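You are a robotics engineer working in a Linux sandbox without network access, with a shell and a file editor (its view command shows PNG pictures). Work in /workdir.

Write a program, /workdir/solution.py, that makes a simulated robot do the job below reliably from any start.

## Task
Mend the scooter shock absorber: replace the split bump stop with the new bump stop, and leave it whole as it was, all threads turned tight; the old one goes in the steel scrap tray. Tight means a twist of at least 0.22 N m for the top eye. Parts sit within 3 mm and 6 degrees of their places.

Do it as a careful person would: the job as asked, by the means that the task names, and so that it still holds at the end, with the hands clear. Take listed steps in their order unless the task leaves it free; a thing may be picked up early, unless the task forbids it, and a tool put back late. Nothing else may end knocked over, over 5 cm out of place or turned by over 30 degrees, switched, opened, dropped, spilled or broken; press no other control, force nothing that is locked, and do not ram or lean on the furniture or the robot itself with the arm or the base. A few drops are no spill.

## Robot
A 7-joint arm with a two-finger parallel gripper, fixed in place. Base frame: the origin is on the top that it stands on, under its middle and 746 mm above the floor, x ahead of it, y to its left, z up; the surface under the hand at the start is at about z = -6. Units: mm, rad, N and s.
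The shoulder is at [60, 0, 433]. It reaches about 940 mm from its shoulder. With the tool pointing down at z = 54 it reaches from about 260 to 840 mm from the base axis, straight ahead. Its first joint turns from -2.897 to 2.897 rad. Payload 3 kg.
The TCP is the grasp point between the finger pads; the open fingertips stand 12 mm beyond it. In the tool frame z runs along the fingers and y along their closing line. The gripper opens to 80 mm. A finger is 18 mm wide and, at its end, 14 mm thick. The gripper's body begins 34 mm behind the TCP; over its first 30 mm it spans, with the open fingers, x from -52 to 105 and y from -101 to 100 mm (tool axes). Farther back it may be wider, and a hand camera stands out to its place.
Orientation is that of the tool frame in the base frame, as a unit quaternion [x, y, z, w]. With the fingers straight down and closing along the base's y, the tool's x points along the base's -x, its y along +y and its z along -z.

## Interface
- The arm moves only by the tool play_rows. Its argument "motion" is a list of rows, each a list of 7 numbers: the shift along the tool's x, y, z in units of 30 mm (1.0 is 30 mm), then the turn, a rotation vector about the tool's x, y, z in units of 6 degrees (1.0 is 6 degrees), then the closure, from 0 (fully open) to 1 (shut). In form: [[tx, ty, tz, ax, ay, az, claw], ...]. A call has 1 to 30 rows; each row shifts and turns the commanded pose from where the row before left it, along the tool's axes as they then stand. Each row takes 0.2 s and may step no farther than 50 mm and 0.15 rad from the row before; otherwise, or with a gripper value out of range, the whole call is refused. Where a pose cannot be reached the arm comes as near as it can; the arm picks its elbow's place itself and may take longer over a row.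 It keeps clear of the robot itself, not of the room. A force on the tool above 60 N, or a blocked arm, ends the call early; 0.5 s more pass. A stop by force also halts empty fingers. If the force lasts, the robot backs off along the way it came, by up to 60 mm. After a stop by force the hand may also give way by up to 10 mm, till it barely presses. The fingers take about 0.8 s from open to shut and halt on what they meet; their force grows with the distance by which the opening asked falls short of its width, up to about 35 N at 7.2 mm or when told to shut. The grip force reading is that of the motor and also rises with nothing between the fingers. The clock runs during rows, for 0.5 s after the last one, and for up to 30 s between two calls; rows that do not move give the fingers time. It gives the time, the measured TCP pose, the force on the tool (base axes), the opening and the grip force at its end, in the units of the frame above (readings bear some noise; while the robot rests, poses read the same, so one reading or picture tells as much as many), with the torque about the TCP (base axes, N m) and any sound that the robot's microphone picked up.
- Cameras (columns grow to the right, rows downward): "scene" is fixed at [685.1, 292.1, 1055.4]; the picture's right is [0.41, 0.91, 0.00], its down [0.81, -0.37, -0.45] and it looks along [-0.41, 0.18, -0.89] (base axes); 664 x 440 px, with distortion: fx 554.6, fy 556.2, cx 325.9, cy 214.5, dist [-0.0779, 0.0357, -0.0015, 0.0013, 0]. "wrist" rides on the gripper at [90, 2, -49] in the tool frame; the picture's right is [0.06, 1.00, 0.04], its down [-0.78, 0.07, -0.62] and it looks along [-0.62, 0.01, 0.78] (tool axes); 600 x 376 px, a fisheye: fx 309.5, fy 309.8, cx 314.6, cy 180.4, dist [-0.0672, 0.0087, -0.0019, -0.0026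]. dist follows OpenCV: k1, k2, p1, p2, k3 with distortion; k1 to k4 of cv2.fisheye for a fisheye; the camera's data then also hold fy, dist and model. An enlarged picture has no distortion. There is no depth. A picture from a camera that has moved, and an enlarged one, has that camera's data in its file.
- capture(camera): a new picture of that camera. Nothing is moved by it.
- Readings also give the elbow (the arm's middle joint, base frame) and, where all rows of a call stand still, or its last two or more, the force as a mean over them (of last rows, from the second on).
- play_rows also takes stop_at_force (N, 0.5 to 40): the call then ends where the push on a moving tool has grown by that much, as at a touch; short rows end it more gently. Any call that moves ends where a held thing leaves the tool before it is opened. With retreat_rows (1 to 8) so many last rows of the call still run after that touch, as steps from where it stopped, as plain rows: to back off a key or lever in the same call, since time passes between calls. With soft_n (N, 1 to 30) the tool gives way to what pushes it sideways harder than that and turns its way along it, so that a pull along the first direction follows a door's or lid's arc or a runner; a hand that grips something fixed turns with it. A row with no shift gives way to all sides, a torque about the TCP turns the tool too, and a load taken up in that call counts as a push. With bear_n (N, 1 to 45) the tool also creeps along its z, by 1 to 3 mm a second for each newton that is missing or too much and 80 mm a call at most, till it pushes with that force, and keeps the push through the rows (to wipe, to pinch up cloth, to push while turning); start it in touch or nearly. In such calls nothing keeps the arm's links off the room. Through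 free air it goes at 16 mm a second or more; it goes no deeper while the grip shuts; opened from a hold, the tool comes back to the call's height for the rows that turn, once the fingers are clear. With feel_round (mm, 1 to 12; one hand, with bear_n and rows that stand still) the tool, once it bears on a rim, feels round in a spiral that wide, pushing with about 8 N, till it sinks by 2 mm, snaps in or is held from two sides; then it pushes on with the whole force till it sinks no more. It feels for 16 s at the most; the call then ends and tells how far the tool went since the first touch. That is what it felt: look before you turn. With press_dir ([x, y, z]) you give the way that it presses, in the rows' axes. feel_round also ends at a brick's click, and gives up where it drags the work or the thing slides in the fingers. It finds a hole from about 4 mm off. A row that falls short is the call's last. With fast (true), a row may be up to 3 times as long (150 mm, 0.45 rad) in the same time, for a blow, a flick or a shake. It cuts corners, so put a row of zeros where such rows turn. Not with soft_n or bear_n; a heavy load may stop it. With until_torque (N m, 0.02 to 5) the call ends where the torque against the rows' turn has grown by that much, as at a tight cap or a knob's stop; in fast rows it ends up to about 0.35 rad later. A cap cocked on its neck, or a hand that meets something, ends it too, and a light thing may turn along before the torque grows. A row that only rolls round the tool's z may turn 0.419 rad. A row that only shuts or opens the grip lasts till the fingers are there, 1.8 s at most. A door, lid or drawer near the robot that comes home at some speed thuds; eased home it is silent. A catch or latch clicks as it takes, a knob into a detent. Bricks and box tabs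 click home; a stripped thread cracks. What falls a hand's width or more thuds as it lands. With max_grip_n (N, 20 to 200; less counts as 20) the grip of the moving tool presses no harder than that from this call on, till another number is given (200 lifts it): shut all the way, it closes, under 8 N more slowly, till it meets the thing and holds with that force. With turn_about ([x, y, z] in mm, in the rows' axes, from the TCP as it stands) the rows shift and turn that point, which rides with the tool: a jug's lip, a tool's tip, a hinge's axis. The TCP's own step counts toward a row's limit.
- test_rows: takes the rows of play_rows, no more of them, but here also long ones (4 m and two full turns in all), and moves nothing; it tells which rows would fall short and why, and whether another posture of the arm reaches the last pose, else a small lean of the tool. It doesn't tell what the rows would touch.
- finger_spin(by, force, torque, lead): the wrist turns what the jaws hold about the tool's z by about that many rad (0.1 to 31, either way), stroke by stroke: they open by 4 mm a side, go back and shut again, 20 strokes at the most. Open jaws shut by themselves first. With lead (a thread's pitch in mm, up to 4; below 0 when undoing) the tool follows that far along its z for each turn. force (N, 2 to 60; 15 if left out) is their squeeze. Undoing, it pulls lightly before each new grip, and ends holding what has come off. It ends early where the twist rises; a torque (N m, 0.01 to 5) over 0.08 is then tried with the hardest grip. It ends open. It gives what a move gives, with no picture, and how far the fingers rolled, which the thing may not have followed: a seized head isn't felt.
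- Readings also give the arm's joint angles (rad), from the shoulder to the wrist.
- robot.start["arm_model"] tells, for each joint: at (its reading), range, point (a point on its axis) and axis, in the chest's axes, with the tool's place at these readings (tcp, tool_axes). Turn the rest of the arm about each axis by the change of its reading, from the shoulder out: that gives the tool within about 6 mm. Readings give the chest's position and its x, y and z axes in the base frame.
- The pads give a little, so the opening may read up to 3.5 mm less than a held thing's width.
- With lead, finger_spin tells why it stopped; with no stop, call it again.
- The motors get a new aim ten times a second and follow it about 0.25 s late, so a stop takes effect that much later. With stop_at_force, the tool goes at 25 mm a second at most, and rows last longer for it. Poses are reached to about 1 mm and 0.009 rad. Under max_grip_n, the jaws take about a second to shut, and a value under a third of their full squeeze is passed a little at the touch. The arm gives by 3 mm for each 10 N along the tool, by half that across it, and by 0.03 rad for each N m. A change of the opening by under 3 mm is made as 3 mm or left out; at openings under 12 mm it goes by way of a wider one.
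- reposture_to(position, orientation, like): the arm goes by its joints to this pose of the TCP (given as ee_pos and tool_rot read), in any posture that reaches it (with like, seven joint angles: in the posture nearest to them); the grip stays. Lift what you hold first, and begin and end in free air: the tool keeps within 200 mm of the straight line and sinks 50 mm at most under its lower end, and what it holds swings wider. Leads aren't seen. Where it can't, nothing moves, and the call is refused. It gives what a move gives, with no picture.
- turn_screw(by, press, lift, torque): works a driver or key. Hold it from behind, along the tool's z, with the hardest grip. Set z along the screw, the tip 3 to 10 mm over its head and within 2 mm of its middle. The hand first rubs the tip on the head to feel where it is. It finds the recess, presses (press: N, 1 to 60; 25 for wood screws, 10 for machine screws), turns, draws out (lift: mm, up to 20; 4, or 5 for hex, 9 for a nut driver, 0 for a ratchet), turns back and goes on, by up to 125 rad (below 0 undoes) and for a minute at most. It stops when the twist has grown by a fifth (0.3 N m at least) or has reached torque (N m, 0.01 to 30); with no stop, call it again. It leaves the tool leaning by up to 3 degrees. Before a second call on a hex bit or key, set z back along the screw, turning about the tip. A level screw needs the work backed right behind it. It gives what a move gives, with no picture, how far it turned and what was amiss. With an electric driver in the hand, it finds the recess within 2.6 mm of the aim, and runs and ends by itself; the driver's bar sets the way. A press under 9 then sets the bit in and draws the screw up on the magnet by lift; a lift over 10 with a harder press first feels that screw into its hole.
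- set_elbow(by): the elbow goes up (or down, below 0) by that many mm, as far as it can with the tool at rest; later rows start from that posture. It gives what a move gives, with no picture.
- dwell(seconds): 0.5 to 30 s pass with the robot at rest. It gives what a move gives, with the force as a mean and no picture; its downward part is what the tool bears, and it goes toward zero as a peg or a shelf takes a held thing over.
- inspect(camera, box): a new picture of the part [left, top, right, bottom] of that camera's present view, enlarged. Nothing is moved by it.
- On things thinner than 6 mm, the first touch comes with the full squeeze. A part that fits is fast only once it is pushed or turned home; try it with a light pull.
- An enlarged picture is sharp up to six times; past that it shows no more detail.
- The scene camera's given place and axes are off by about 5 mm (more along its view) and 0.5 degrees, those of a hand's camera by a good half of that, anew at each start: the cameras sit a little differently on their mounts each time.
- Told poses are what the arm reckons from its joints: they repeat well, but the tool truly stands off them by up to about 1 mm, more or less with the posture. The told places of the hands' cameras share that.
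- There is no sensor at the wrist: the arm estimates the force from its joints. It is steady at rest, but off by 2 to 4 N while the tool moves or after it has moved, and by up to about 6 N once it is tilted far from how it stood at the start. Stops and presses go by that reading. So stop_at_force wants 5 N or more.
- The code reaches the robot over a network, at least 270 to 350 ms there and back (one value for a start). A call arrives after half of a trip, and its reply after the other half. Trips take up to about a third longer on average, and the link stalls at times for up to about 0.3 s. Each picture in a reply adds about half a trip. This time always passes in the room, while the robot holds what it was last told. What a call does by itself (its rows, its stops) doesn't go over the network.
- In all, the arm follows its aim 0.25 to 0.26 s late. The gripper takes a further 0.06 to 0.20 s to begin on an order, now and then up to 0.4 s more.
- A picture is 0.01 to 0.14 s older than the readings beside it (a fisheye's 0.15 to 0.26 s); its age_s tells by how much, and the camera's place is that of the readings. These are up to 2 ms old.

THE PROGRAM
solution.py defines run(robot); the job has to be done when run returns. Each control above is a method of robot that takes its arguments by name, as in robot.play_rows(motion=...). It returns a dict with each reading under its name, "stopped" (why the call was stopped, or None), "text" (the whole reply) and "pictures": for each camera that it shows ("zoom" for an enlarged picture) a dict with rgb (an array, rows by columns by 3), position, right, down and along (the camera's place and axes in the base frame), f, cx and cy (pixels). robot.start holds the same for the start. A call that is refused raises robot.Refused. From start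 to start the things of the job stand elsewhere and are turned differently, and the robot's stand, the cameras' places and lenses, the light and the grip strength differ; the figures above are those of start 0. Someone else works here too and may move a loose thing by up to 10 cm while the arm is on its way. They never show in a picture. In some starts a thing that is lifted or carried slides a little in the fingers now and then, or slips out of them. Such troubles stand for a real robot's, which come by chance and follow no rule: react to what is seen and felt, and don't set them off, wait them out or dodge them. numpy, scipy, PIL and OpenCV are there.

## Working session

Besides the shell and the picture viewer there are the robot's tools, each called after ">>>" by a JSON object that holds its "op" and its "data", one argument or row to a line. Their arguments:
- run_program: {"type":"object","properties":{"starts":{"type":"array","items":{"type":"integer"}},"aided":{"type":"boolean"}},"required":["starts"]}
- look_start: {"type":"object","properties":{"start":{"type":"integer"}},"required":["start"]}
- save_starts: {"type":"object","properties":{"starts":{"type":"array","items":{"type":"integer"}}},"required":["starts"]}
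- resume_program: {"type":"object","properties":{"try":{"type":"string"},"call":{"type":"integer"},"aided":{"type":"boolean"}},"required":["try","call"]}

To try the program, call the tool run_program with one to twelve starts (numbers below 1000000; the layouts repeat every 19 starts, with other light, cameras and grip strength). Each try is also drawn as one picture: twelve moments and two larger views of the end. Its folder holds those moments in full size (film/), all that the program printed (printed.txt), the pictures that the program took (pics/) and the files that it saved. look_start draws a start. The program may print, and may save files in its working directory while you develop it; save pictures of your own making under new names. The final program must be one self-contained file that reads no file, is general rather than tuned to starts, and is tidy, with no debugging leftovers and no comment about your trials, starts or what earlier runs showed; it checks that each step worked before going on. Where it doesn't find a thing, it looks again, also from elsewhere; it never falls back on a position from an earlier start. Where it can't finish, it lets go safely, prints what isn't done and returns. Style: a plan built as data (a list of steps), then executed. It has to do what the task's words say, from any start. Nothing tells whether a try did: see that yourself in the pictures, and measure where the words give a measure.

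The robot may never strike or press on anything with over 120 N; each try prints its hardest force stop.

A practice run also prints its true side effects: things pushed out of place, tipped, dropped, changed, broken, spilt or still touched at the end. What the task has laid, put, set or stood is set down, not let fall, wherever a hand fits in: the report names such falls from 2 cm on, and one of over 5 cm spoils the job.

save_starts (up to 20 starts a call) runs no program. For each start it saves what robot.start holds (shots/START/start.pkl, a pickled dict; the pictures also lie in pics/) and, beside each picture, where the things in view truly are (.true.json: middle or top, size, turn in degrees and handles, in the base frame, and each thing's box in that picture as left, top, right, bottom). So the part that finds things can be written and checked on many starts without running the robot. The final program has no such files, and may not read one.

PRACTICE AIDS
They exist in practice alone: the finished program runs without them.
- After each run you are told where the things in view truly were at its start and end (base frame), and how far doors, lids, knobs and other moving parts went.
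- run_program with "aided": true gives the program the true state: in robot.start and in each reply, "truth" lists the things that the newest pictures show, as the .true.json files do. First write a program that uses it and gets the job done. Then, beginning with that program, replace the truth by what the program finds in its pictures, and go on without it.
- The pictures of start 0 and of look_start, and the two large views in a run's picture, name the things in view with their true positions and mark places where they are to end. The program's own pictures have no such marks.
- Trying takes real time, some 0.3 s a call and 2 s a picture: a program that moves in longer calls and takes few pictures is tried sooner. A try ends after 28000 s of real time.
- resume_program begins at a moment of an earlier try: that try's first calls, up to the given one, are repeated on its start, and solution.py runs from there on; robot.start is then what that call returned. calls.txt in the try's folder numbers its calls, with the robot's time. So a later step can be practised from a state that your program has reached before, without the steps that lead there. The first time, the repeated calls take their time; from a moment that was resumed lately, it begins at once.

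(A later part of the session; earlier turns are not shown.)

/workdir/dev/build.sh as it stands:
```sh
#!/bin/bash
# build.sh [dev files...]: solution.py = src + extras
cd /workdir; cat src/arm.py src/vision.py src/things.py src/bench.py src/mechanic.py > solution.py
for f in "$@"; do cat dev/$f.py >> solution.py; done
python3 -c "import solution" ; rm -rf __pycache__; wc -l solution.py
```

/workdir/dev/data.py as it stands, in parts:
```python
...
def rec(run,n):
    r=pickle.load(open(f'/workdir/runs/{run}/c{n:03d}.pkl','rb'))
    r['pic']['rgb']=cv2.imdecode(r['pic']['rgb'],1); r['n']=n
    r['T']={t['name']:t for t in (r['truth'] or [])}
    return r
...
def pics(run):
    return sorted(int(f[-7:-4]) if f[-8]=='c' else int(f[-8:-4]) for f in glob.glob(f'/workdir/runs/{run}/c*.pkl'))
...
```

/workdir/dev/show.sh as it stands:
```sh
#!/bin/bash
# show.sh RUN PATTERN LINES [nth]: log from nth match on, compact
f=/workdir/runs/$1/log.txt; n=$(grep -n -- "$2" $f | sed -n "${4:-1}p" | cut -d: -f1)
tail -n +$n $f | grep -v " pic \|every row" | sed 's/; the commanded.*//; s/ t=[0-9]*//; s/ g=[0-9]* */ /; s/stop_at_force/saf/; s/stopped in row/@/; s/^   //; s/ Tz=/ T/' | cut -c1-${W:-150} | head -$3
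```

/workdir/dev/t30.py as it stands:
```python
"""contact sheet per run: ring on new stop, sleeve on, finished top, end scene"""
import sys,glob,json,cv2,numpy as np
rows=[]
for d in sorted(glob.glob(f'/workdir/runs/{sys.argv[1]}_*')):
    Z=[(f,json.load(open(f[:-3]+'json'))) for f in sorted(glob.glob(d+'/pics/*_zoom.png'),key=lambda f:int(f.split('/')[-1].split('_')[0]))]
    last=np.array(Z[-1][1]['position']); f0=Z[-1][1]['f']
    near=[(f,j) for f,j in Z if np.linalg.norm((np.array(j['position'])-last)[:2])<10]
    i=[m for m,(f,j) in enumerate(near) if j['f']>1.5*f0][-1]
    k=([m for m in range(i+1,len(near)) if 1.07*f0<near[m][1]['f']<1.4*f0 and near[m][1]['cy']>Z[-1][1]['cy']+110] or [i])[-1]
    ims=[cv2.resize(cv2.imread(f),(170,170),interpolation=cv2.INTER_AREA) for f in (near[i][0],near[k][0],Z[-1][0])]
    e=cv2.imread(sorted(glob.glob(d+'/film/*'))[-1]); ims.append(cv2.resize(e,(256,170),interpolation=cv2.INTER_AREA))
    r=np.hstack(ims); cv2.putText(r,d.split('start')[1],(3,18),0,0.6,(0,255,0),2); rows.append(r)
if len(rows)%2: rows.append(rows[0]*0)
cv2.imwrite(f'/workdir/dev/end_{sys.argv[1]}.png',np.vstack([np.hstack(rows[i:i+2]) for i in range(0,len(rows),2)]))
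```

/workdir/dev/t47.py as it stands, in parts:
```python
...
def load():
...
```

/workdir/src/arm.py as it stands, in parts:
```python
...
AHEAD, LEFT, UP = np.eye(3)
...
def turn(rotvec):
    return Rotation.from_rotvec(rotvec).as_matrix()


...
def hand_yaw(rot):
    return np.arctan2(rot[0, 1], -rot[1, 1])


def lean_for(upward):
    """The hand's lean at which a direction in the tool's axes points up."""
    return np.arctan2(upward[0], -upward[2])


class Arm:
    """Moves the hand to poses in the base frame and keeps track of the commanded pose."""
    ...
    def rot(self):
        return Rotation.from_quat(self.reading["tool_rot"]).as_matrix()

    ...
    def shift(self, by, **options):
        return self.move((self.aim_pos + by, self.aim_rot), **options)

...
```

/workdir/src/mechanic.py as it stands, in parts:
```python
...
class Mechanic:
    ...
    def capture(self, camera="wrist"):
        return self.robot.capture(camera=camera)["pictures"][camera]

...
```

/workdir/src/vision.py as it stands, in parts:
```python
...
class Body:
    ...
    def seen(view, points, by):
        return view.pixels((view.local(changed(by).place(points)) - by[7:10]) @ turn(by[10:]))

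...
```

```bash
cd /workdir; cat dev/zs.py; cat dev/t26.py | head -20; head -5 runs/040_start509/calls.txt; grep -n "reposture" runs/040_start509/calls.txt | cut -c1-80; python3 dev/t30.py 040
```

```text
"""zs.py RUN first last [kind] : sheet of the program's pictures"""
import sys,glob,json,numpy as np,cv2
d='/workdir/runs/'+sys.argv[1]; a,b=int(sys.argv[2]),int(sys.argv[3]); kind=sys.argv[4] if len(sys.argv)>4 else 'zoom'
S=int(sys.argv[5]) if len(sys.argv)>5 else 150; n=1500//S
fs=[f for f in glob.glob(d+f'/pics/*_{kind}.png') if a<=int(f.split('/')[-1].split('_')[0])<=b]; fs.sort(key=lambda f:int(f.split('/')[-1].split('_')[0]))
ims=[]
for f in fs:
    im=cv2.imread(f); im=cv2.resize(im,(S,S if kind in('zoom','*') else S*im.shape[0]//im.shape[1]),interpolation=cv2.INTER_AREA); cv2.putText(im,f.split('/')[-1].split('_')[0],(3,14),0,0.5,(0,255,0),1); ims.append(im)
while len(ims)%n: ims.append(ims[0]*0)
cv2.imwrite('/workdir/dev/a.png',np.vstack([np.hstack(ims[i:i+n]) for i in range(0,len(ims),n)])); print(len(fs))
import re,sys,glob
from collections import defaultdict
D=defaultdict(list);N=defaultdict(int);FS=[]
for f in sorted(sum([glob.glob(f'/workdir/runs/{p}_*/log.txt') for p in sys.argv[1:]],[])):
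    if '015_start17' in f: continue
    L=open(f).read().split('\n'); step='';z0=None;ctx=''
    for i,l in enumerate(L):
        if '# STEP ' in l: step=l.split('STEP ')[1].split(' call')[0]
        if '# > ' in l: ctx=l.split()[2]
        if '> put_on_rod' in l: N[step]+=1
        m=re.search(r'limit at (\d+)',l)
        if m: FS.append(f"{f.split('/')[3]}:{l.split()[0]} {step}/{ctx}{'/feel' if 'feel_round' in l else ''} {m[1]}")
        z=re.search(r' p=\[.*?,.*?,(.*?)\]',l)
        if z and 'stop_at_force=10' in l: z0=float(z[1])
        if 'feel_round' in l: D[step].append(f"{z0-3-zl:.0f}>{z0-3-float(z[1]):.0f}")
        if z: zl=float(z[1])
for k in N: print(k,N[k],*D[k])
print(*FS,sep='\n')
1 4.5 s play_rows
2 4.8 s capture
3 7.4 s play_rows
4 7.7 s capture
5 11.3 s play_rowsTraceback (most recent call last):
  File "/workdir/dev/t30.py", line 8, in <module>
    i=[m for m,(f,j) in enumerate(near) if j['f']>1.5*f0][-1]
      ~~~~~~~~~~~~~~~~~~~~~~~~~~~~~~~~~~~~~~~~~~~~~~~~~~~^^^^
IndexError: list index out of range
```

```bash
cd /workdir && cat > dev/t30.py <<'E'
"""contact sheet per run: ring on new stop, sleeve on, finished top, end scene"""
import sys,glob,json,cv2,numpy as np
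rows=[]
for d in sorted(glob.glob(f'/workdir/runs/{sys.argv[1]}_*')):
    Z=[(f,json.load(open(f[:-3]+'json'))) for f in sorted(glob.glob(d+'/pics/*_zoom.png'),key=lambda f:int(f.split('/')[-1].split('_')[0]))]
    while Z and Z[-1][1]['position'][2]>400: Z.pop()
    try:
        last=np.array(Z[-1][1]['position']); f0=Z[-1][1]['f']
        near=[(f,j) for f,j in Z if np.linalg.norm((np.array(j['position'])-last)[:2])<10]
        i=[m for m,(f,j) in enumerate(near) if j['f']>1.5*f0][-1]
        k=([m for m in range(i+1,len(near)) if 1.07*f0<near[m][1]['f']<1.4*f0 and near[m][1]['cy']>Z[-1][1]['cy']+110] or [i])[-1]
    except IndexError: print('no pictures',d); continue
    ims=[cv2.resize(cv2.imread(f),(170,170),interpolation=cv2.INTER_AREA) for f in (near[i][0],near[k][0],Z[-1][0])]
    e=cv2.imread(sorted(glob.glob(d+'/film/*'))[-1]); ims.append(cv2.resize(e,(256,170),interpolation=cv2.INTER_AREA))
    r=np.hstack(ims); cv2.putText(r,d.split('start')[1],(3,18),0,0.6,(0,255,0),2); rows.append(r)
if len(rows)%2: rows.append(rows[0]*0)
cv2.imwrite(f'/workdir/dev/end_{sys.argv[1]}.png',np.vstack([np.hstack(rows[i:i+2]) for i in range(0,len(rows),2)]))
E
python3 dev/t30.py 040; awk '{printf "%s:%s ", $1, substr($4,1,1)}' runs/040_start509/calls.txt | tr ' ' '\n' | grep -v ":p" | sed -n '75,200p' | tr '\n' ' '; ls runs/040_start509/pics | grep png | sed 's/_/ /' | sort -n | awk '{printf "%s%s ", $1, substr($2,1,1)}'
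```

```text
351:i 353:i 354:t 356:i 357:t 365:i 366:t 368:i 369:t 377:i 378:t 380:i 381:t 389:i 390:t 392:i 393:t 401:i 402:t 404:i 405:t 415:i 416:t 418:i 419:t 429:t 431:i 440:i 442:i 443:t 445:i 446:t 455:t 457:i 466:i 467:t 576:i 577:t 629:i 631:c 632:i 633:i 000s 000w 002w 005w 007w 010z 012z 015z 017z 020z 022z 030w 031z 032z 034w 035z 037z 043z 124z 131z 137z 150z 157z 163z 181z 195z 201z 207z 220z 227z 232z 246z 252z 258z 271z 278z 281z 298z 314z 319z 322z 339z 353z 358z 361z 375z 385z 387z 391z 403z 414z 416z 419z 429z 432z 443z 446z 456z 460z 470z 473z 487z 490z 503z 513z 515z 518z 530z 540z 654z 708z 710w 711z 712z 
```

View /workdir/dev/end_040.png

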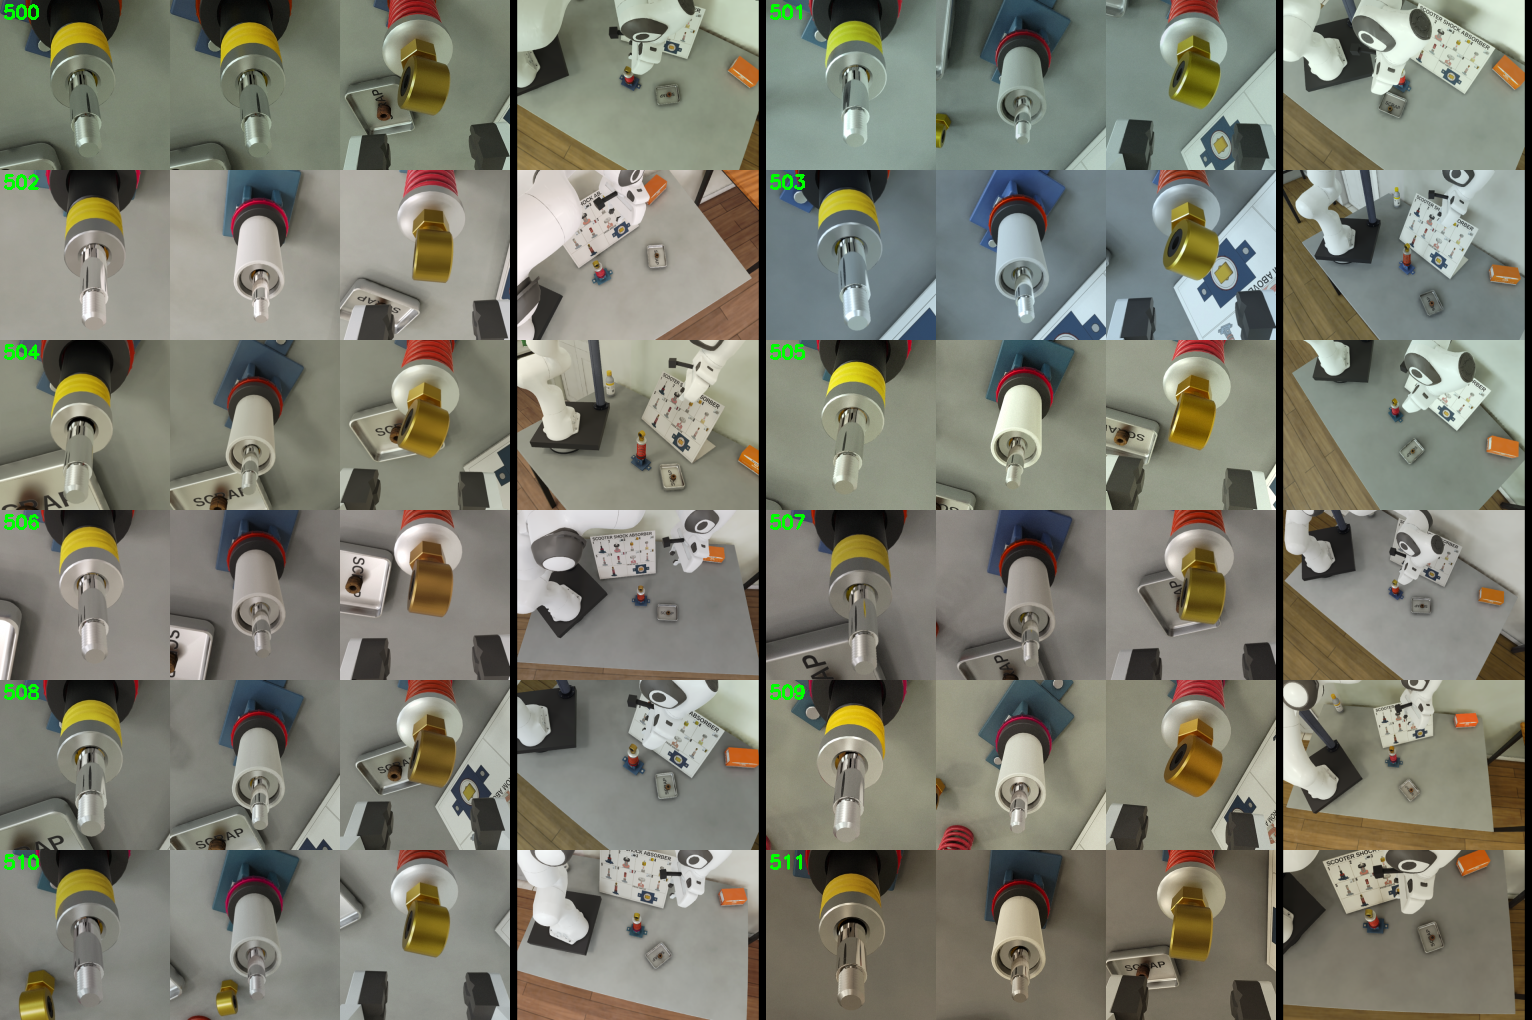

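```bash
cd /workdir; python3 dev/zs.py 040_start509 403 515 zoom 250; sed -n 350,432p runs/040_start509/calls.txt | awk '{printf "%s:%s ", $1, substr($4,1,1)}'
```

```text
17
350:p 351:i 352:p 353:i 354:t 355:p 356:i 357:t 358:p 359:p 360:p 361:p 362:p 363:p 364:p 365:i 366:t 367:p 368:i 369:t 370:p 371:p 372:p 373:p 374:p 375:p 376:p 377:i 378:t 379:p 380:i 381:t 382:p 383:p 384:p 385:p 386:p 387:p 388:p 389:i 390:t 391:p 392:i 393:t 394:p 395:p 396:p 397:p 398:p 399:p 400:p 401:i 402:t 403:p 404:i 405:t 406:p 407:p 408:p 409:p 410:p 411:p 412:p 413:p 414:p 415:i 416:t 417:p 418:i 419:t 420:p 421:p 422:p 423:p 424:p 425:p 426:p 427:p 428:p 429:t 430:p 431:i 432:p 
```

View /workdir/dev/a.png

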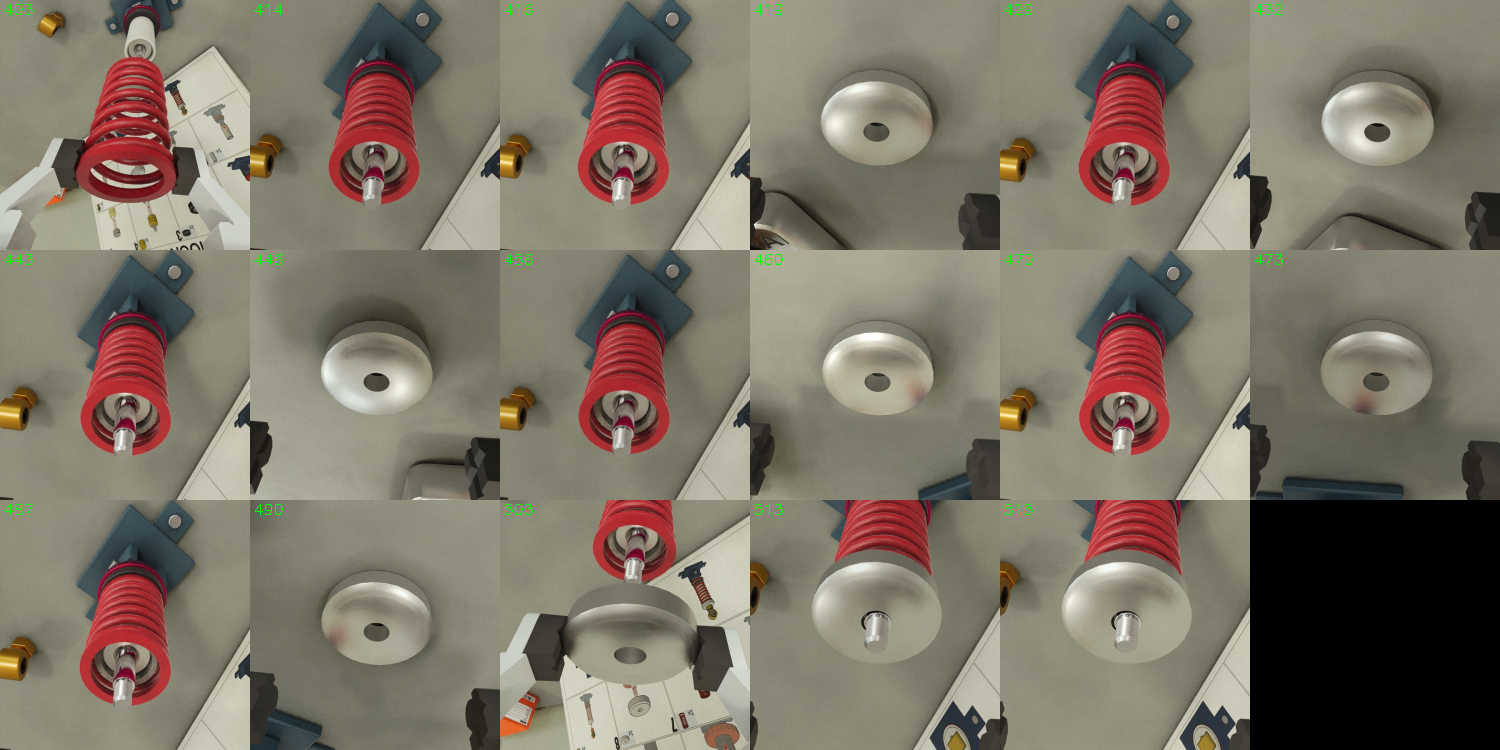

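```bash
cd /workdir && sed -n 355,366p runs/040_start509/calls.txt; awk '{print $4}' runs/040_start509/calls.txt | sort | uniq -c; cat > dev/probe.py <<'E'

def run(robot):
    print(robot.start['text'][:900])
    arm = Arm(robot); arm.opening = arm.width
    def tell(tag): print(tag, arm.pos, np.round(np.degrees([hand_yaw(arm.rot), lean_for(arm.rot[2])]), 1), arm.reading['contact_force'], (arm.reading['stopped'] or '')[:40])
    r = robot.capture(camera='wrist'); print([(t['name'], t['centre'], t['foot_top_z']) for t in r['truth'] if 'plate' in t['name']])
    tell('start')
    for i in range(5):
        arm.shift(-UP * 3.0, speed=5.0, stop_at_force=10); tell('down')
    arm.shift(UP * 30.0); tell('up')
    for i in range(6):
        arm.shift(-UP * 5.0, speed=5.0, stop_at_force=10); tell('down')
    arm.shift(UP * 30.0)
E
dev/build.sh probe
```

```text
355 727.0 s play_rows
356 727.3 s inspect
357 728.0 s test_rows
358 730.0 s play_rows
359 731.4 s play_rows
360 732.8 s play_rows
361 735.0 s play_rows
362 736.0 s play_rows
363 741.2 s play_rows
364 744.2 s play_rows
365 744.5 s inspect
366 745.2 s test_rows
      6 capture
     66 inspect
    517 play_rows
     44 test_rows
1471 solution.py
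```

>>> {"op": "resume_program", "data": {
  "try": "040_start509",
  "call": 360,
  "aided": true
}}

```text
start 509: the program ran to its end; ended at 773 s after 14 calls; force stops 2, the hardest at 130 N; side effects: none; picture: runs/041_start509/film.png
truly, at the start (base frame, mm): spring seat middle [156.0, 461.0, 65.0], turned 46.0 degrees; new bump stop middle [161.0, 577.0, 6.0], turned -152.0 degrees; coil spring middle [156.0, 461.0, 110.0], turned 46.0 degrees; top plate middle [156.0, 461.0, 156.0], turned 46.0 degrees; top eye middle [156.0, 461.0, 186.0], turned 46.0 degrees; scrap top [384.0, 424.0, 0.0], turned -178.0 degrees; leaflet middle [10.0, 685.0, 125.0], turned 67.0 degrees
truly, at the end (base frame, mm): spring seat middle [157.0, 461.0, 65.0], turned 46.0 degrees; new bump stop middle [161.0, 577.0, 6.0], turned -152.0 degrees; steel stop ring middle [230.0, 501.0, 1.0], turned 47.0 degrees; dust sleeve middle [334.0, 311.0, 32.0], turned -17.0 degrees; coil spring middle [281.0, 627.0, 36.0], turned 12.0 degrees; top plate middle [249.0, 349.0, 2.0], turned 27.0 degrees; top eye middle [287.0, 529.0, 21.0], turned -107.0 degrees; split bump stop middle [156.0, 461.0, 116.0], turned 45.0 degrees; scrap top [384.0, 424.0, 0.0], turned -178.0 degrees; steel scrap tray middle [384.0, 424.0, 8.0], turned -178.0 degrees
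time: 757.0
ee_pos: [197.3, 265.9, 25.6]
tool_rot: [-0.654, 0.756, -0.004, -0.03]
contact_force: [-0.8, 0.2, 3.2]
ft_torque: [0.15, -0.02, -0.06]
width: 70.4
grip_force: 0.1
joint angles: [0.541, 0.719, 0.222, 2.534, -1.815, 0.157, 1.108]
elbow: [281.0, 153.9, 618.0]
joints allow a turn about the tool's z of: [0.175, -0.349]
chest position: [-0.1, 0.1, 432.9]
chest axes: [[1.0, 0.0, 0.0], [0.0, 1.0, 0.0], [0.0, 0.0, 1.0]]
stops so far: 2, the hardest at 130 N
[('top plate', [249.0, 349.0, 2.0], [-4.0, 8.0])]
start [197.3 265.9  25.6] [-98.3   2.9] [-0.8, 0.2, 3.2] 
down [197.4 265.9  22.7] [-98.3   2.9] [-1.5, 0.5, 3.2] 
down [197.4 266.1  19.7] [-98.3   2.9] [-1.5, 0.9, 3.1] 
down [197.4 265.8  16.5] [-98.3   2.9] [-1.1, 1.3, 2.9] 
down [197.5 265.8  13.6] [-98.3   2.9] [-1.0, 0.8, 2.5] 
down [197.5 266.1  10.9] [-98.3   2.9] [-0.6, 0.3, 2.7] 
up [197.3 266.4  40.4] [-98.3   2.9] [0.0, 1.5, -0.9] 
down [197.3 266.1  35.6] [-98.3   2.9] [-1.0, 1.7, 1.1] 
down [197.6 266.3  30.2] [-98.3   2.9] [-0.9, 0.9, 0.9] 
down [197.5 266.2  25.3] [-98.3   2.9] [-1.4, 1.1, 0.3] 
down [197.8 266.7  20.6] [-98.3   2.9] [-0.8, 0.0, -0.7] 
down [197.8 266.8  15.6] [-98.3   2.9] [-0.3, 0.9, -0.2] 
down [197.8 266.7  10.7] [-98.3   2.9] [-0.8, 2.2, -0.8]
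```

```bash
cd /workdir && cp dev/solution_040.py solution.py
```

```text
(no output)
```

```bash
cd /workdir; dev/build.sh logger hooks
```

```text
1562 solution.py
```

>>> {"op": "run_program", "data": {
  "starts": [509,109,140,502],
  "aided": true
}}

```text
start 509: the program ran to its end; ended at 932 s after 483 calls; force stops 0; side effects: none; picture: runs/042_start509/film.png
truly, at the start (base frame, mm): spring seat middle [156.0, 461.0, 65.0], turned 46.0 degrees; new bump stop middle [161.0, 577.0, 6.0], turned -152.0 degrees; coil spring middle [156.0, 461.0, 110.0], turned 46.0 degrees; top plate middle [156.0, 461.0, 156.0], turned 46.0 degrees; top eye middle [156.0, 461.0, 186.0], turned 46.0 degrees; scrap top [384.0, 424.0, 0.0], turned -178.0 degrees; leaflet middle [10.0, 685.0, 125.0], turned 67.0 degrees
truly, at the end (base frame, mm): spring seat middle [156.0, 461.0, 65.0], turned 46.0 degrees; coil spring middle [156.0, 462.0, 110.0], turned 50.0 degrees; top plate middle [156.0, 461.0, 156.0], turned 74.0 degrees; top eye middle [156.0, 461.0, 186.0], turned 47.0 degrees; split bump stop middle [393.0, 431.0, 10.0], turned -10.0 degrees; scrap top [384.0, 425.0, 0.0], turned -178.0 degrees; leaflet middle [10.0, 685.0, 125.0], turned 67.0 degrees
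fit the top plate: the hand met something on its way down
The shock absorber is mended.

start 109: the program ran to its end; ended at 1187 s after 619 calls; force stops 0; side effects: none; picture: runs/042_start109/film.png
truly, at the start (base frame, mm): spring seat middle [240.0, 497.0, 61.0], turned 49.0 degrees; new bump stop middle [482.0, 552.0, 1.0], turned -89.0 degrees; coil spring middle [240.0, 497.0, 107.0], turned 49.0 degrees; top plate middle [240.0, 497.0, 154.0], turned 49.0 degrees; top eye middle [240.0, 497.0, 185.0], turned 49.0 degrees; scrap top [366.0, 648.0, -5.0], turned -180.0 degrees; leaflet middle [130.0, 704.0, 123.0], turned 47.0 degrees
truly, at the end (base frame, mm): spring seat middle [240.0, 498.0, 61.0], turned 47.0 degrees; coil spring middle [240.0, 498.0, 107.0], turned 53.0 degrees; top plate middle [240.0, 498.0, 154.0], turned 22.0 degrees; top eye middle [240.0, 497.0, 185.0], turned 50.0 degrees; split bump stop middle [371.0, 659.0, 5.0], turned 45.0 degrees; scrap top [367.0, 649.0, -5.0], turned -180.0 degrees; leaflet middle [130.0, 704.0, 123.0], turned 47.0 degrees; steel scrap tray middle [367.0, 649.0, 3.0], turned -180.0 degrees
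fit the top plate: the part slipped out of the fingers
screw the top eye on tight: the part slipped out of the fingers
The shock absorber is mended.

start 140: the program ran to its end; ended at 1136 s after 568 calls; force stops 0; side effects: none; picture: runs/042_start140/film.png
truly, at the start (base frame, mm): spring seat middle [196.0, 340.0, 56.0], turned 43.0 degrees; new bump stop middle [445.0, 502.0, 4.0], turned -142.0 degrees; dust sleeve middle [196.0, 340.0, 93.0], turned 43.0 degrees; coil spring middle [196.0, 340.0, 97.0], turned 43.0 degrees; top plate middle [196.0, 340.0, 139.0], turned 43.0 degrees; top eye middle [196.0, 340.0, 167.0], turned 27.0 degrees; scrap top [294.0, 271.0, -1.0], turned 54.0 degrees; leaflet middle [119.0, 591.0, 123.0], turned 41.0 degrees
truly, at the end (base frame, mm): spring seat middle [196.0, 340.0, 56.0], turned 43.0 degrees; dust sleeve middle [196.0, 340.0, 93.0], turned 38.0 degrees; coil spring middle [196.0, 340.0, 97.0], turned 43.0 degrees; top plate middle [196.0, 340.0, 138.0], turned -154.0 degrees; top eye middle [196.0, 340.0, 166.0], turned 44.0 degrees; split bump stop middle [304.0, 270.0, 7.0], turned -23.0 degrees; scrap top [297.0, 269.0, -1.0], turned 52.0 degrees; leaflet middle [119.0, 591.0, 123.0], turned 41.0 degrees
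take off the top plate: the part slipped out of the fingers
The shock absorber is mended.

start 502: the program ran to its end; ended at 1060 s after 552 calls; force stops 0; side effects: none; picture: runs/042_start502/film.png
truly, at the start (base frame, mm): spring seat middle [262.0, 388.0, 58.0], turned 50.0 degrees; new bump stop middle [426.0, 481.0, 6.0], turned -125.0 degrees; dust sleeve middle [262.0, 388.0, 94.0], turned 50.0 degrees; coil spring middle [262.0, 388.0, 98.0], turned 50.0 degrees; top plate middle [262.0, 388.0, 138.0], turned 50.0 degrees; top eye middle [262.0, 388.0, 165.0], turned 50.0 degrees; scrap top [492.0, 593.0, 1.0], turned -64.0 degrees
truly, at the end (base frame, mm): spring seat middle [262.0, 388.0, 58.0], turned 50.0 degrees; coil spring middle [262.0, 387.0, 98.0], turned 53.0 degrees; top plate middle [262.0, 388.0, 138.0], turned 51.0 degrees; top eye middle [262.0, 388.0, 165.0], turned 51.0 degrees; split bump stop middle [493.0, 602.0, 10.0], turned 50.0 degrees; scrap top [493.0, 594.0, 1.0], turned -64.0 degrees; leaflet middle [146.0, 604.0, 127.0], turned 59.0 degrees; steel scrap tray middle [493.0, 594.0, 10.0], turned -64.0 degrees
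The shock absorber is mended.
```

```bash
cd /workdir && cp dev/solution_040.py solution.py; grep -h "SURVEY" runs/042_*/log.txt | cut -c1-170; grep -c FAILED runs/042_*/log.txt
```

```text
   # SURVEY tip [240.6,497.0,175.7] level -11.8 scale 1.0851 yaw 48.8 tilt [0.0005,0.0023] mount [-0.962,-1.512,-1.313,-0.003,0.0,0.001]
   # SURVEY err xy [0.6,0.0] level -2.8 plate -1.7 yaw 49.0 leaflet [-3.0,168.0,-3.0] -1.0
   # SURVEY tip [195.8,339.8,158.6] level -7.6 scale 0.9617 yaw 43.0 tilt [0.0052,0.002] mount [-1.095,-3.135,6.874,-0.002,0.003,0.003]
   # SURVEY err xy [-0.2,-0.2] level -2.6 plate -0.7 yaw 43.0 leaflet [-9.0,162.0,-2.0] -1.0
   # SURVEY tip [261.9,387.8,157.5] level -2.7 scale 0.927 yaw 50.3 tilt [0.0018,-0.0015] mount [-2.582,-2.798,2.509,0.0,-0.001,0.0]
   # SURVEY err xy [-0.1,-0.2] level -0.7 plate -0.5 yaw 50.0 leaflet [-11.0,164.0,-7.0] -1.0
   # SURVEY tip [156.3,460.9,178.0] level -4.4 scale 1.0555 yaw 45.8 tilt [-0.0018,0.0005] mount [0.398,-0.879,2.599,0.0,0.002,0.001]
   # SURVEY err xy [0.3,-0.1] level -0.4 plate -0.8 yaw 46.0 leaflet [-13.0,162.0,-4.0] -1.0
runs/042_start109/log.txt:2
runs/042_start140/log.txt:1
runs/042_start502/log.txt:0
runs/042_start509/log.txt:1
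```

```bash
cd /workdir && W=190 dev/show.sh 042_start509 "STEP fit the top plate" 34; echo; grep -h -B4 "met something" runs/0{19,21,34}_*/log.txt | cut -c1-150 | head -20; echo; grep -h "SURVEY err" runs/0{19,21,34,36,37,38,39,42}_*/log.txt | awk '{print $7}' | sort -n | awk '{a[NR]=$1} END{print NR, a[1],a[2],a[3],a[4],a[5],a[6], "..", a[int(NR/2)], "..", a[NR-4],a[NR-3],a[NR-2],a[NR-1],a[NR]}'
```

```text
# STEP fit the top plate call 341 free_run 21.777104343011437
342 [1] p=[156.0,458.2,226.4] y=-102.0 tl=0.2 F=[-0.7,1.1,0.3] T0.0 w=62.0 
# ROD[-0.0,0.2,0.4] coil spring err [0.3,0.1,-0.5] yaw 45.9 tilt 0.2 (0.97, 0.86) true [156,461,110] yaw 50 tilt 0
# > take top plate
# CHOSE [247.4,348.7,10.2] twist -0.0 lean 0.0 open 71 room 13 
345 [14] p=[246.3,345.4,58.4] y=-118.5 tl=0.3 F=[-1.5,1.0,0.8] T-0.08 w=71.1 
# TABLE top plate err [-0.2,-0.2,-0.0] yaw 0.5 tilt 0.0 (1.0, 0.99) true [248,349,2] yaw 27 tilt 0
# CHOSE [247.8,348.8,9.9] twist -0.0 lean 0.0 open 71 room 14 
348 [6] p=[247.1,345.6,37.5] y=-118.5 tl=0.3 F=[-1.1,0.6,1.9] T-0.13 w=71.1 
349 [3] saf=10 p=[247.2,345.9,30.2] y=-118.5 tl=0.3 F=[-1.2,0.5,2.5] T-0.13 w=71.1 
350 [4] saf=10 p=[247.5,348.9,18.8] y=-118.5 tl=0.3 F=[-1.0,1.1,3.1] T-0.02 w=71.1 
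351 [2] saf=10 p=[248.8,349.0,16.3] y=-118.4 tl=0.2 F=[-2.1,0.7,2.9] T-0.05 w=71.1 the forearm leant on something,up to 62 N | hardest press of base,trunk or arm so far: 61 N | @ 2: the arm 
# FAILED in take the hand met something on its way down
# STEPFAIL fit the top plate the hand met something on its way down
# > recover
352 [1] p=[248.8,349.0,16.3] y=-118.4 tl=0.2 F=[-2.1,0.8,2.9] T-0.05 w=71.1 the forearm leant on something,up to 10 N | hardest press of base,trunk or arm so far: 61 N
353 [23] p=[249.6,350.4,399.0] y=-118.3 tl=0.1 F=[1.5,0.8,0.0] T-0.08 w=71.1 the forearm leant on something,up to 9 N | hardest press of base,trunk or arm so far: 61 N
# STEP fit the top plate call 353 free_run 21.777104343011437
354 [12] p=[157.0,462.7,219.2] y=-101.9 tl=0.3 F=[-0.8,0.8,1.2] T-0.05 w=71.1 hardest press of base,trunk or arm so far: 61 N
# ROD[-0.3,0.1,0.2] coil spring err [0.1,-0.1,-0.7] yaw 48.2 tilt 0.1 (0.96, 0.87) true [156,461,110] yaw 50 tilt 0
# > take top plate
# CHOSE [247.8,348.8,9.9] twist -0.52 lean 0.0 open 71 room 15 
357 [15] p=[248.2,350.0,51.4] y=-148.1 tl=0.0 F=[-0.3,1.7,1.6] T-0.09 w=71.1 hardest press of base,trunk or arm so far: 61 N
# TABLE top plate err [-0.3,-0.6,0.2] yaw -0.5 tilt 0.0 (1.0, 0.98) true [248,349,2] yaw 27 tilt 0
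# CHOSE [247.7,348.4,10.1] twist -0.52 lean 0.0 open 71 room 15 
360 [6] p=[247.4,349.9,31.1] y=-148.1 tl=0.0 F=[-0.2,1.2,1.9] T0.1 w=71.1 hardest press of base,trunk or arm so far: 61 N
361 [3] saf=10 p=[248.3,349.0,23.8] y=-148.1 tl=0.0 F=[1.4,1.0,2.3] T-0.01 w=71.1 hardest press of base,trunk or arm so far: 61 N
362 [2] saf=10 p=[247.7,348.9,18.7] y=-148.6 tl=0.0 F=[0.4,1.0,1.0] T-0.14 w=71.1 hardest press of base,trunk or arm so far: 61 N
363 [2] saf=10 p=[246.9,349.0,16.0] y=-148.7 tl=0.2 F=[0.4,1.1,2.2] T-0.08 w=71.1 the forearm leant on something,up to 39 N | hardest press of base,trunk or arm so far: 61 N
364 [2] saf=10 p=[247.4,349.0,16.3] y=-148.7 tl=0.0 F=[-0.1,1.8,2.1] T-0.13 w=71.1 the forearm leant on something,up to 65 N | hardest press of base,trunk or arm so far: 64 N | @ 2: the arm 
365 [1] max_grip_n=30.0 p=[246.5,348.7,15.7] y=-148.5 tl=0.3 F=[-0.6,1.3,2.6] T-0.25 w=48.2 the forearm leant on something,up to 35 N | hardest press of base,trunk or arm so far: 64 N
# > lift
366 [4] saf=25 p=[246.4,348.7,30.6] y=-148.4 tl=0.3 F=[-0.3,2.0,-0.3] T-0.08 w=48.2 the forearm leant on something,up to 6 N | hardest press of base,trunk or arm so far: 64 N
# > put_on_rod


87 -2.8 -2.6 -2.6 -1.6 -1.4 -1.2 .. -0.1 .. 1.4 1.4 1.5 1.8 3.3
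```

```bash
cd /workdir; cat > dev/t50.py <<'E'
"""all arm contacts in the logs"""
import glob,re,sys,pickle,numpy as np
for f in sorted(sum([glob.glob(f'/workdir/runs/{p}_*/log.txt') for p in sys.argv[1:]],[])):
    step=ctx='';seen={};tip=None
    for l in open(f):
        if '# STEP ' in l: step=l.split('STEP ')[1].split(' call')[0]
        if '# > ' in l: ctx=l.split()[2]
        if 'SURVEY tip' in l: tip=np.array(eval(l.split()[3]))
        m=re.search(r'the ([a-z\' ]+) (leant on|struck|rammed) ([a-z\' ]+),(?:up to|with) (\d+) N',l)
        if m and int(m[4])>seen.get((step,ctx),(0,))[0]:
            p=np.array(eval(re.search(r' p=(\S+)',l)[1])); seen[step,ctx]=(int(m[4]),m[1],m[3],l.split()[0],p.round().tolist(),None if tip is None else (p-tip).round().tolist(),re.search(r' y=\S+ tl=\S+',l)[0])
    for k,v in seen.items(): print(f.split('/')[3],*k,*v)
E
python3 dev/t50.py 013 014 015 016 017 018 019 020 021 024 034 035 036 037 038 039 042 | sed 's/\.0//g' | cut -c1-170; echo; grep -l "hardest press of base" runs/*/log.txt | tr '\n' ' '; grep -oh "the [a-z' ]* \(leant\|struck\|hit\|met\|rammed\)[a-z' ]*" runs/*/log.txt | sort | uniq -c
```

```text
013_start1 fit the top plate take 29 forearm something 284 [375, 527, 15] [116, 93, -164]  y=-105.7 tl=0.5
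013_start1 fit the top plate lift 7 forearm something 286 [374, 527, 30] [116, 92, -150]  y=-105.7 tl=0.5
042_start509 fit the top plate take 65 forearm something 364 [247, 349, 16] [91, -112, -162]  y=-148.7 tl=0
042_start509 fit the top plate recover 10 forearm something 352 [249, 349, 16] [92, -112, -162]  y=-118.4 tl=0.2
042_start509 fit the top plate lift 6 forearm something 366 [246, 349, 31] [90, -112, -147]  y=-148.4 tl=0.3

runs/042_start509/log.txt      10 the forearm leant on something
      5 the hand met something on its way down
      4 the top eye the hand met something on its way down
      1 the top plate the hand met something on its way down
```

```bash
cd /workdir/dev && cat > t51.py <<'E'
from replay import *
np.set_printoptions(precision=2)
def chain(start,q):
    M=start['arm_model']; P=np.array(M['point'],float); A=np.array(M['axis'],float); tcp=np.array(M['tcp'],float)
    for i in reversed(range(7)):
        S=turn(np.array(M['axis'][i])*(q[i]-M['at'][i])); c=np.array(M['point'][i])
        P[i+1:]=c+(P[i+1:]-c)@S.T; A[i+1:]=A[i+1:]@S.T; tcp=c+S@(tcp-c)
    o=np.array(start['chest position']); return P+o,A,tcp+o
if __name__=='__main__':
  st=pickle.load(open('/workdir/runs/042_start509/start.pk','rb')); print(st['arm_model']['range'])
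  for run,n,tip in (('042_start509',346,[156,461,178]),('042_start509',358,[156,461,178]),('013_start1',max(n for n in pics('013_start1') if n<284),[259,435,179])):
    r=rec(run,n); P,A,t=chain(st,r['q']); print(run,n,r['q'],r['pos'],t)
    for i in range(3,7): print('  j',i+1,(P[i]-t).round(),A[i])
    print('  rod',(tip-t)[:2].round())
  print([(n,rec('042_start509',n)['q']) for n in pics('042_start509') if 85<n<125])
E
python3 t51.py; python3 - <<'E'
import cv2,glob,numpy as np
fs=sorted(glob.glob('/workdir/runs/040_start509/film/*'))[6:9]
cv2.imwrite('/workdir/dev/a.png',np.hstack([cv2.resize(cv2.imread(f),(500,331),interpolation=cv2.INTER_AREA) for f in fs])); print(fs)
E
```

```text
[[-2.86234, 2.86234], [-1.72788, 1.72788], [-2.86234, 2.86234], [0.10472, 3.03687], [-2.86234, 2.86234], [-0.57596, 3.12414], [-3.64774, 2.07694]]
042_start509 346 [-1.222, -0.737, 2.574, 2.454, 1.487, 0.368, -1.075] [246.3, 345.4, 58.4] [246.   346.18  58.26]
  j 4 [-235.  -83.  562.] [-0.93  0.09 -0.36]
  j 5 [-89.  -0. 207.] [ 0.36  0.   -0.93]
  j 6 [-89.  -0. 207.] [0. 1. 0.]
  j 7 [ -0.  -0. 100.] [ 0.  0. -1.]
  rod [-90. 115.]
042_start509 358 [-1.164, -0.798, 2.52, 2.428, 1.525, 0.431, -0.564] [248.2, 350.0, 51.4] [248.22 349.32  50.9 ]
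  j 4 [-252.  -79.  555.] [-0.91  0.05 -0.42]
  j 5 [-88.   1. 207.] [ 0.42 -0.01 -0.91]
  j 6 [-88.   1. 207.] [ 0.01  1.   -0.  ]
  j 7 [ -0.   0. 100.] [-0. -0. -1.]
  rod [-92. 112.]
013_start1 278 [0.581, 0.934, 0.431, 1.836, -0.717, 0.546, 0.197] [369.9, 522.3, 53.9] [370.06 522.18  53.51]
  j 4 [ -79. -329.  507.] [-0.71  0.62  0.34]
  j 5 [ -6. -85. 208.] [ 0.04  0.51 -0.86]
  j 6 [ -6. -85. 208.] [-1.    0.08  0.  ]
  j 7 [  0.   1. 100.] [-0.   -0.01 -1.  ]
  rod [-111.  -87.]
[(98, [0.571, 0.913, 0.539, 1.955, -0.916, 0.534, 0.454]), (104, [0.541, 0.843, 0.581, 1.995, -0.862, 0.565, 0.421]), (108, [0.264, 0.354, 1.033, 2.47, -0.588, 0.562, 0.419]), (120, [0.572, 0.707, 0.262, 2.417, -1.375, 0.173, 1.101])]
['/workdir/runs/040_start509/film/06_432s.png', '/workdir/runs/040_start509/film/07_604s.png', '/workdir/runs/040_start509/film/08_750s.png']
```

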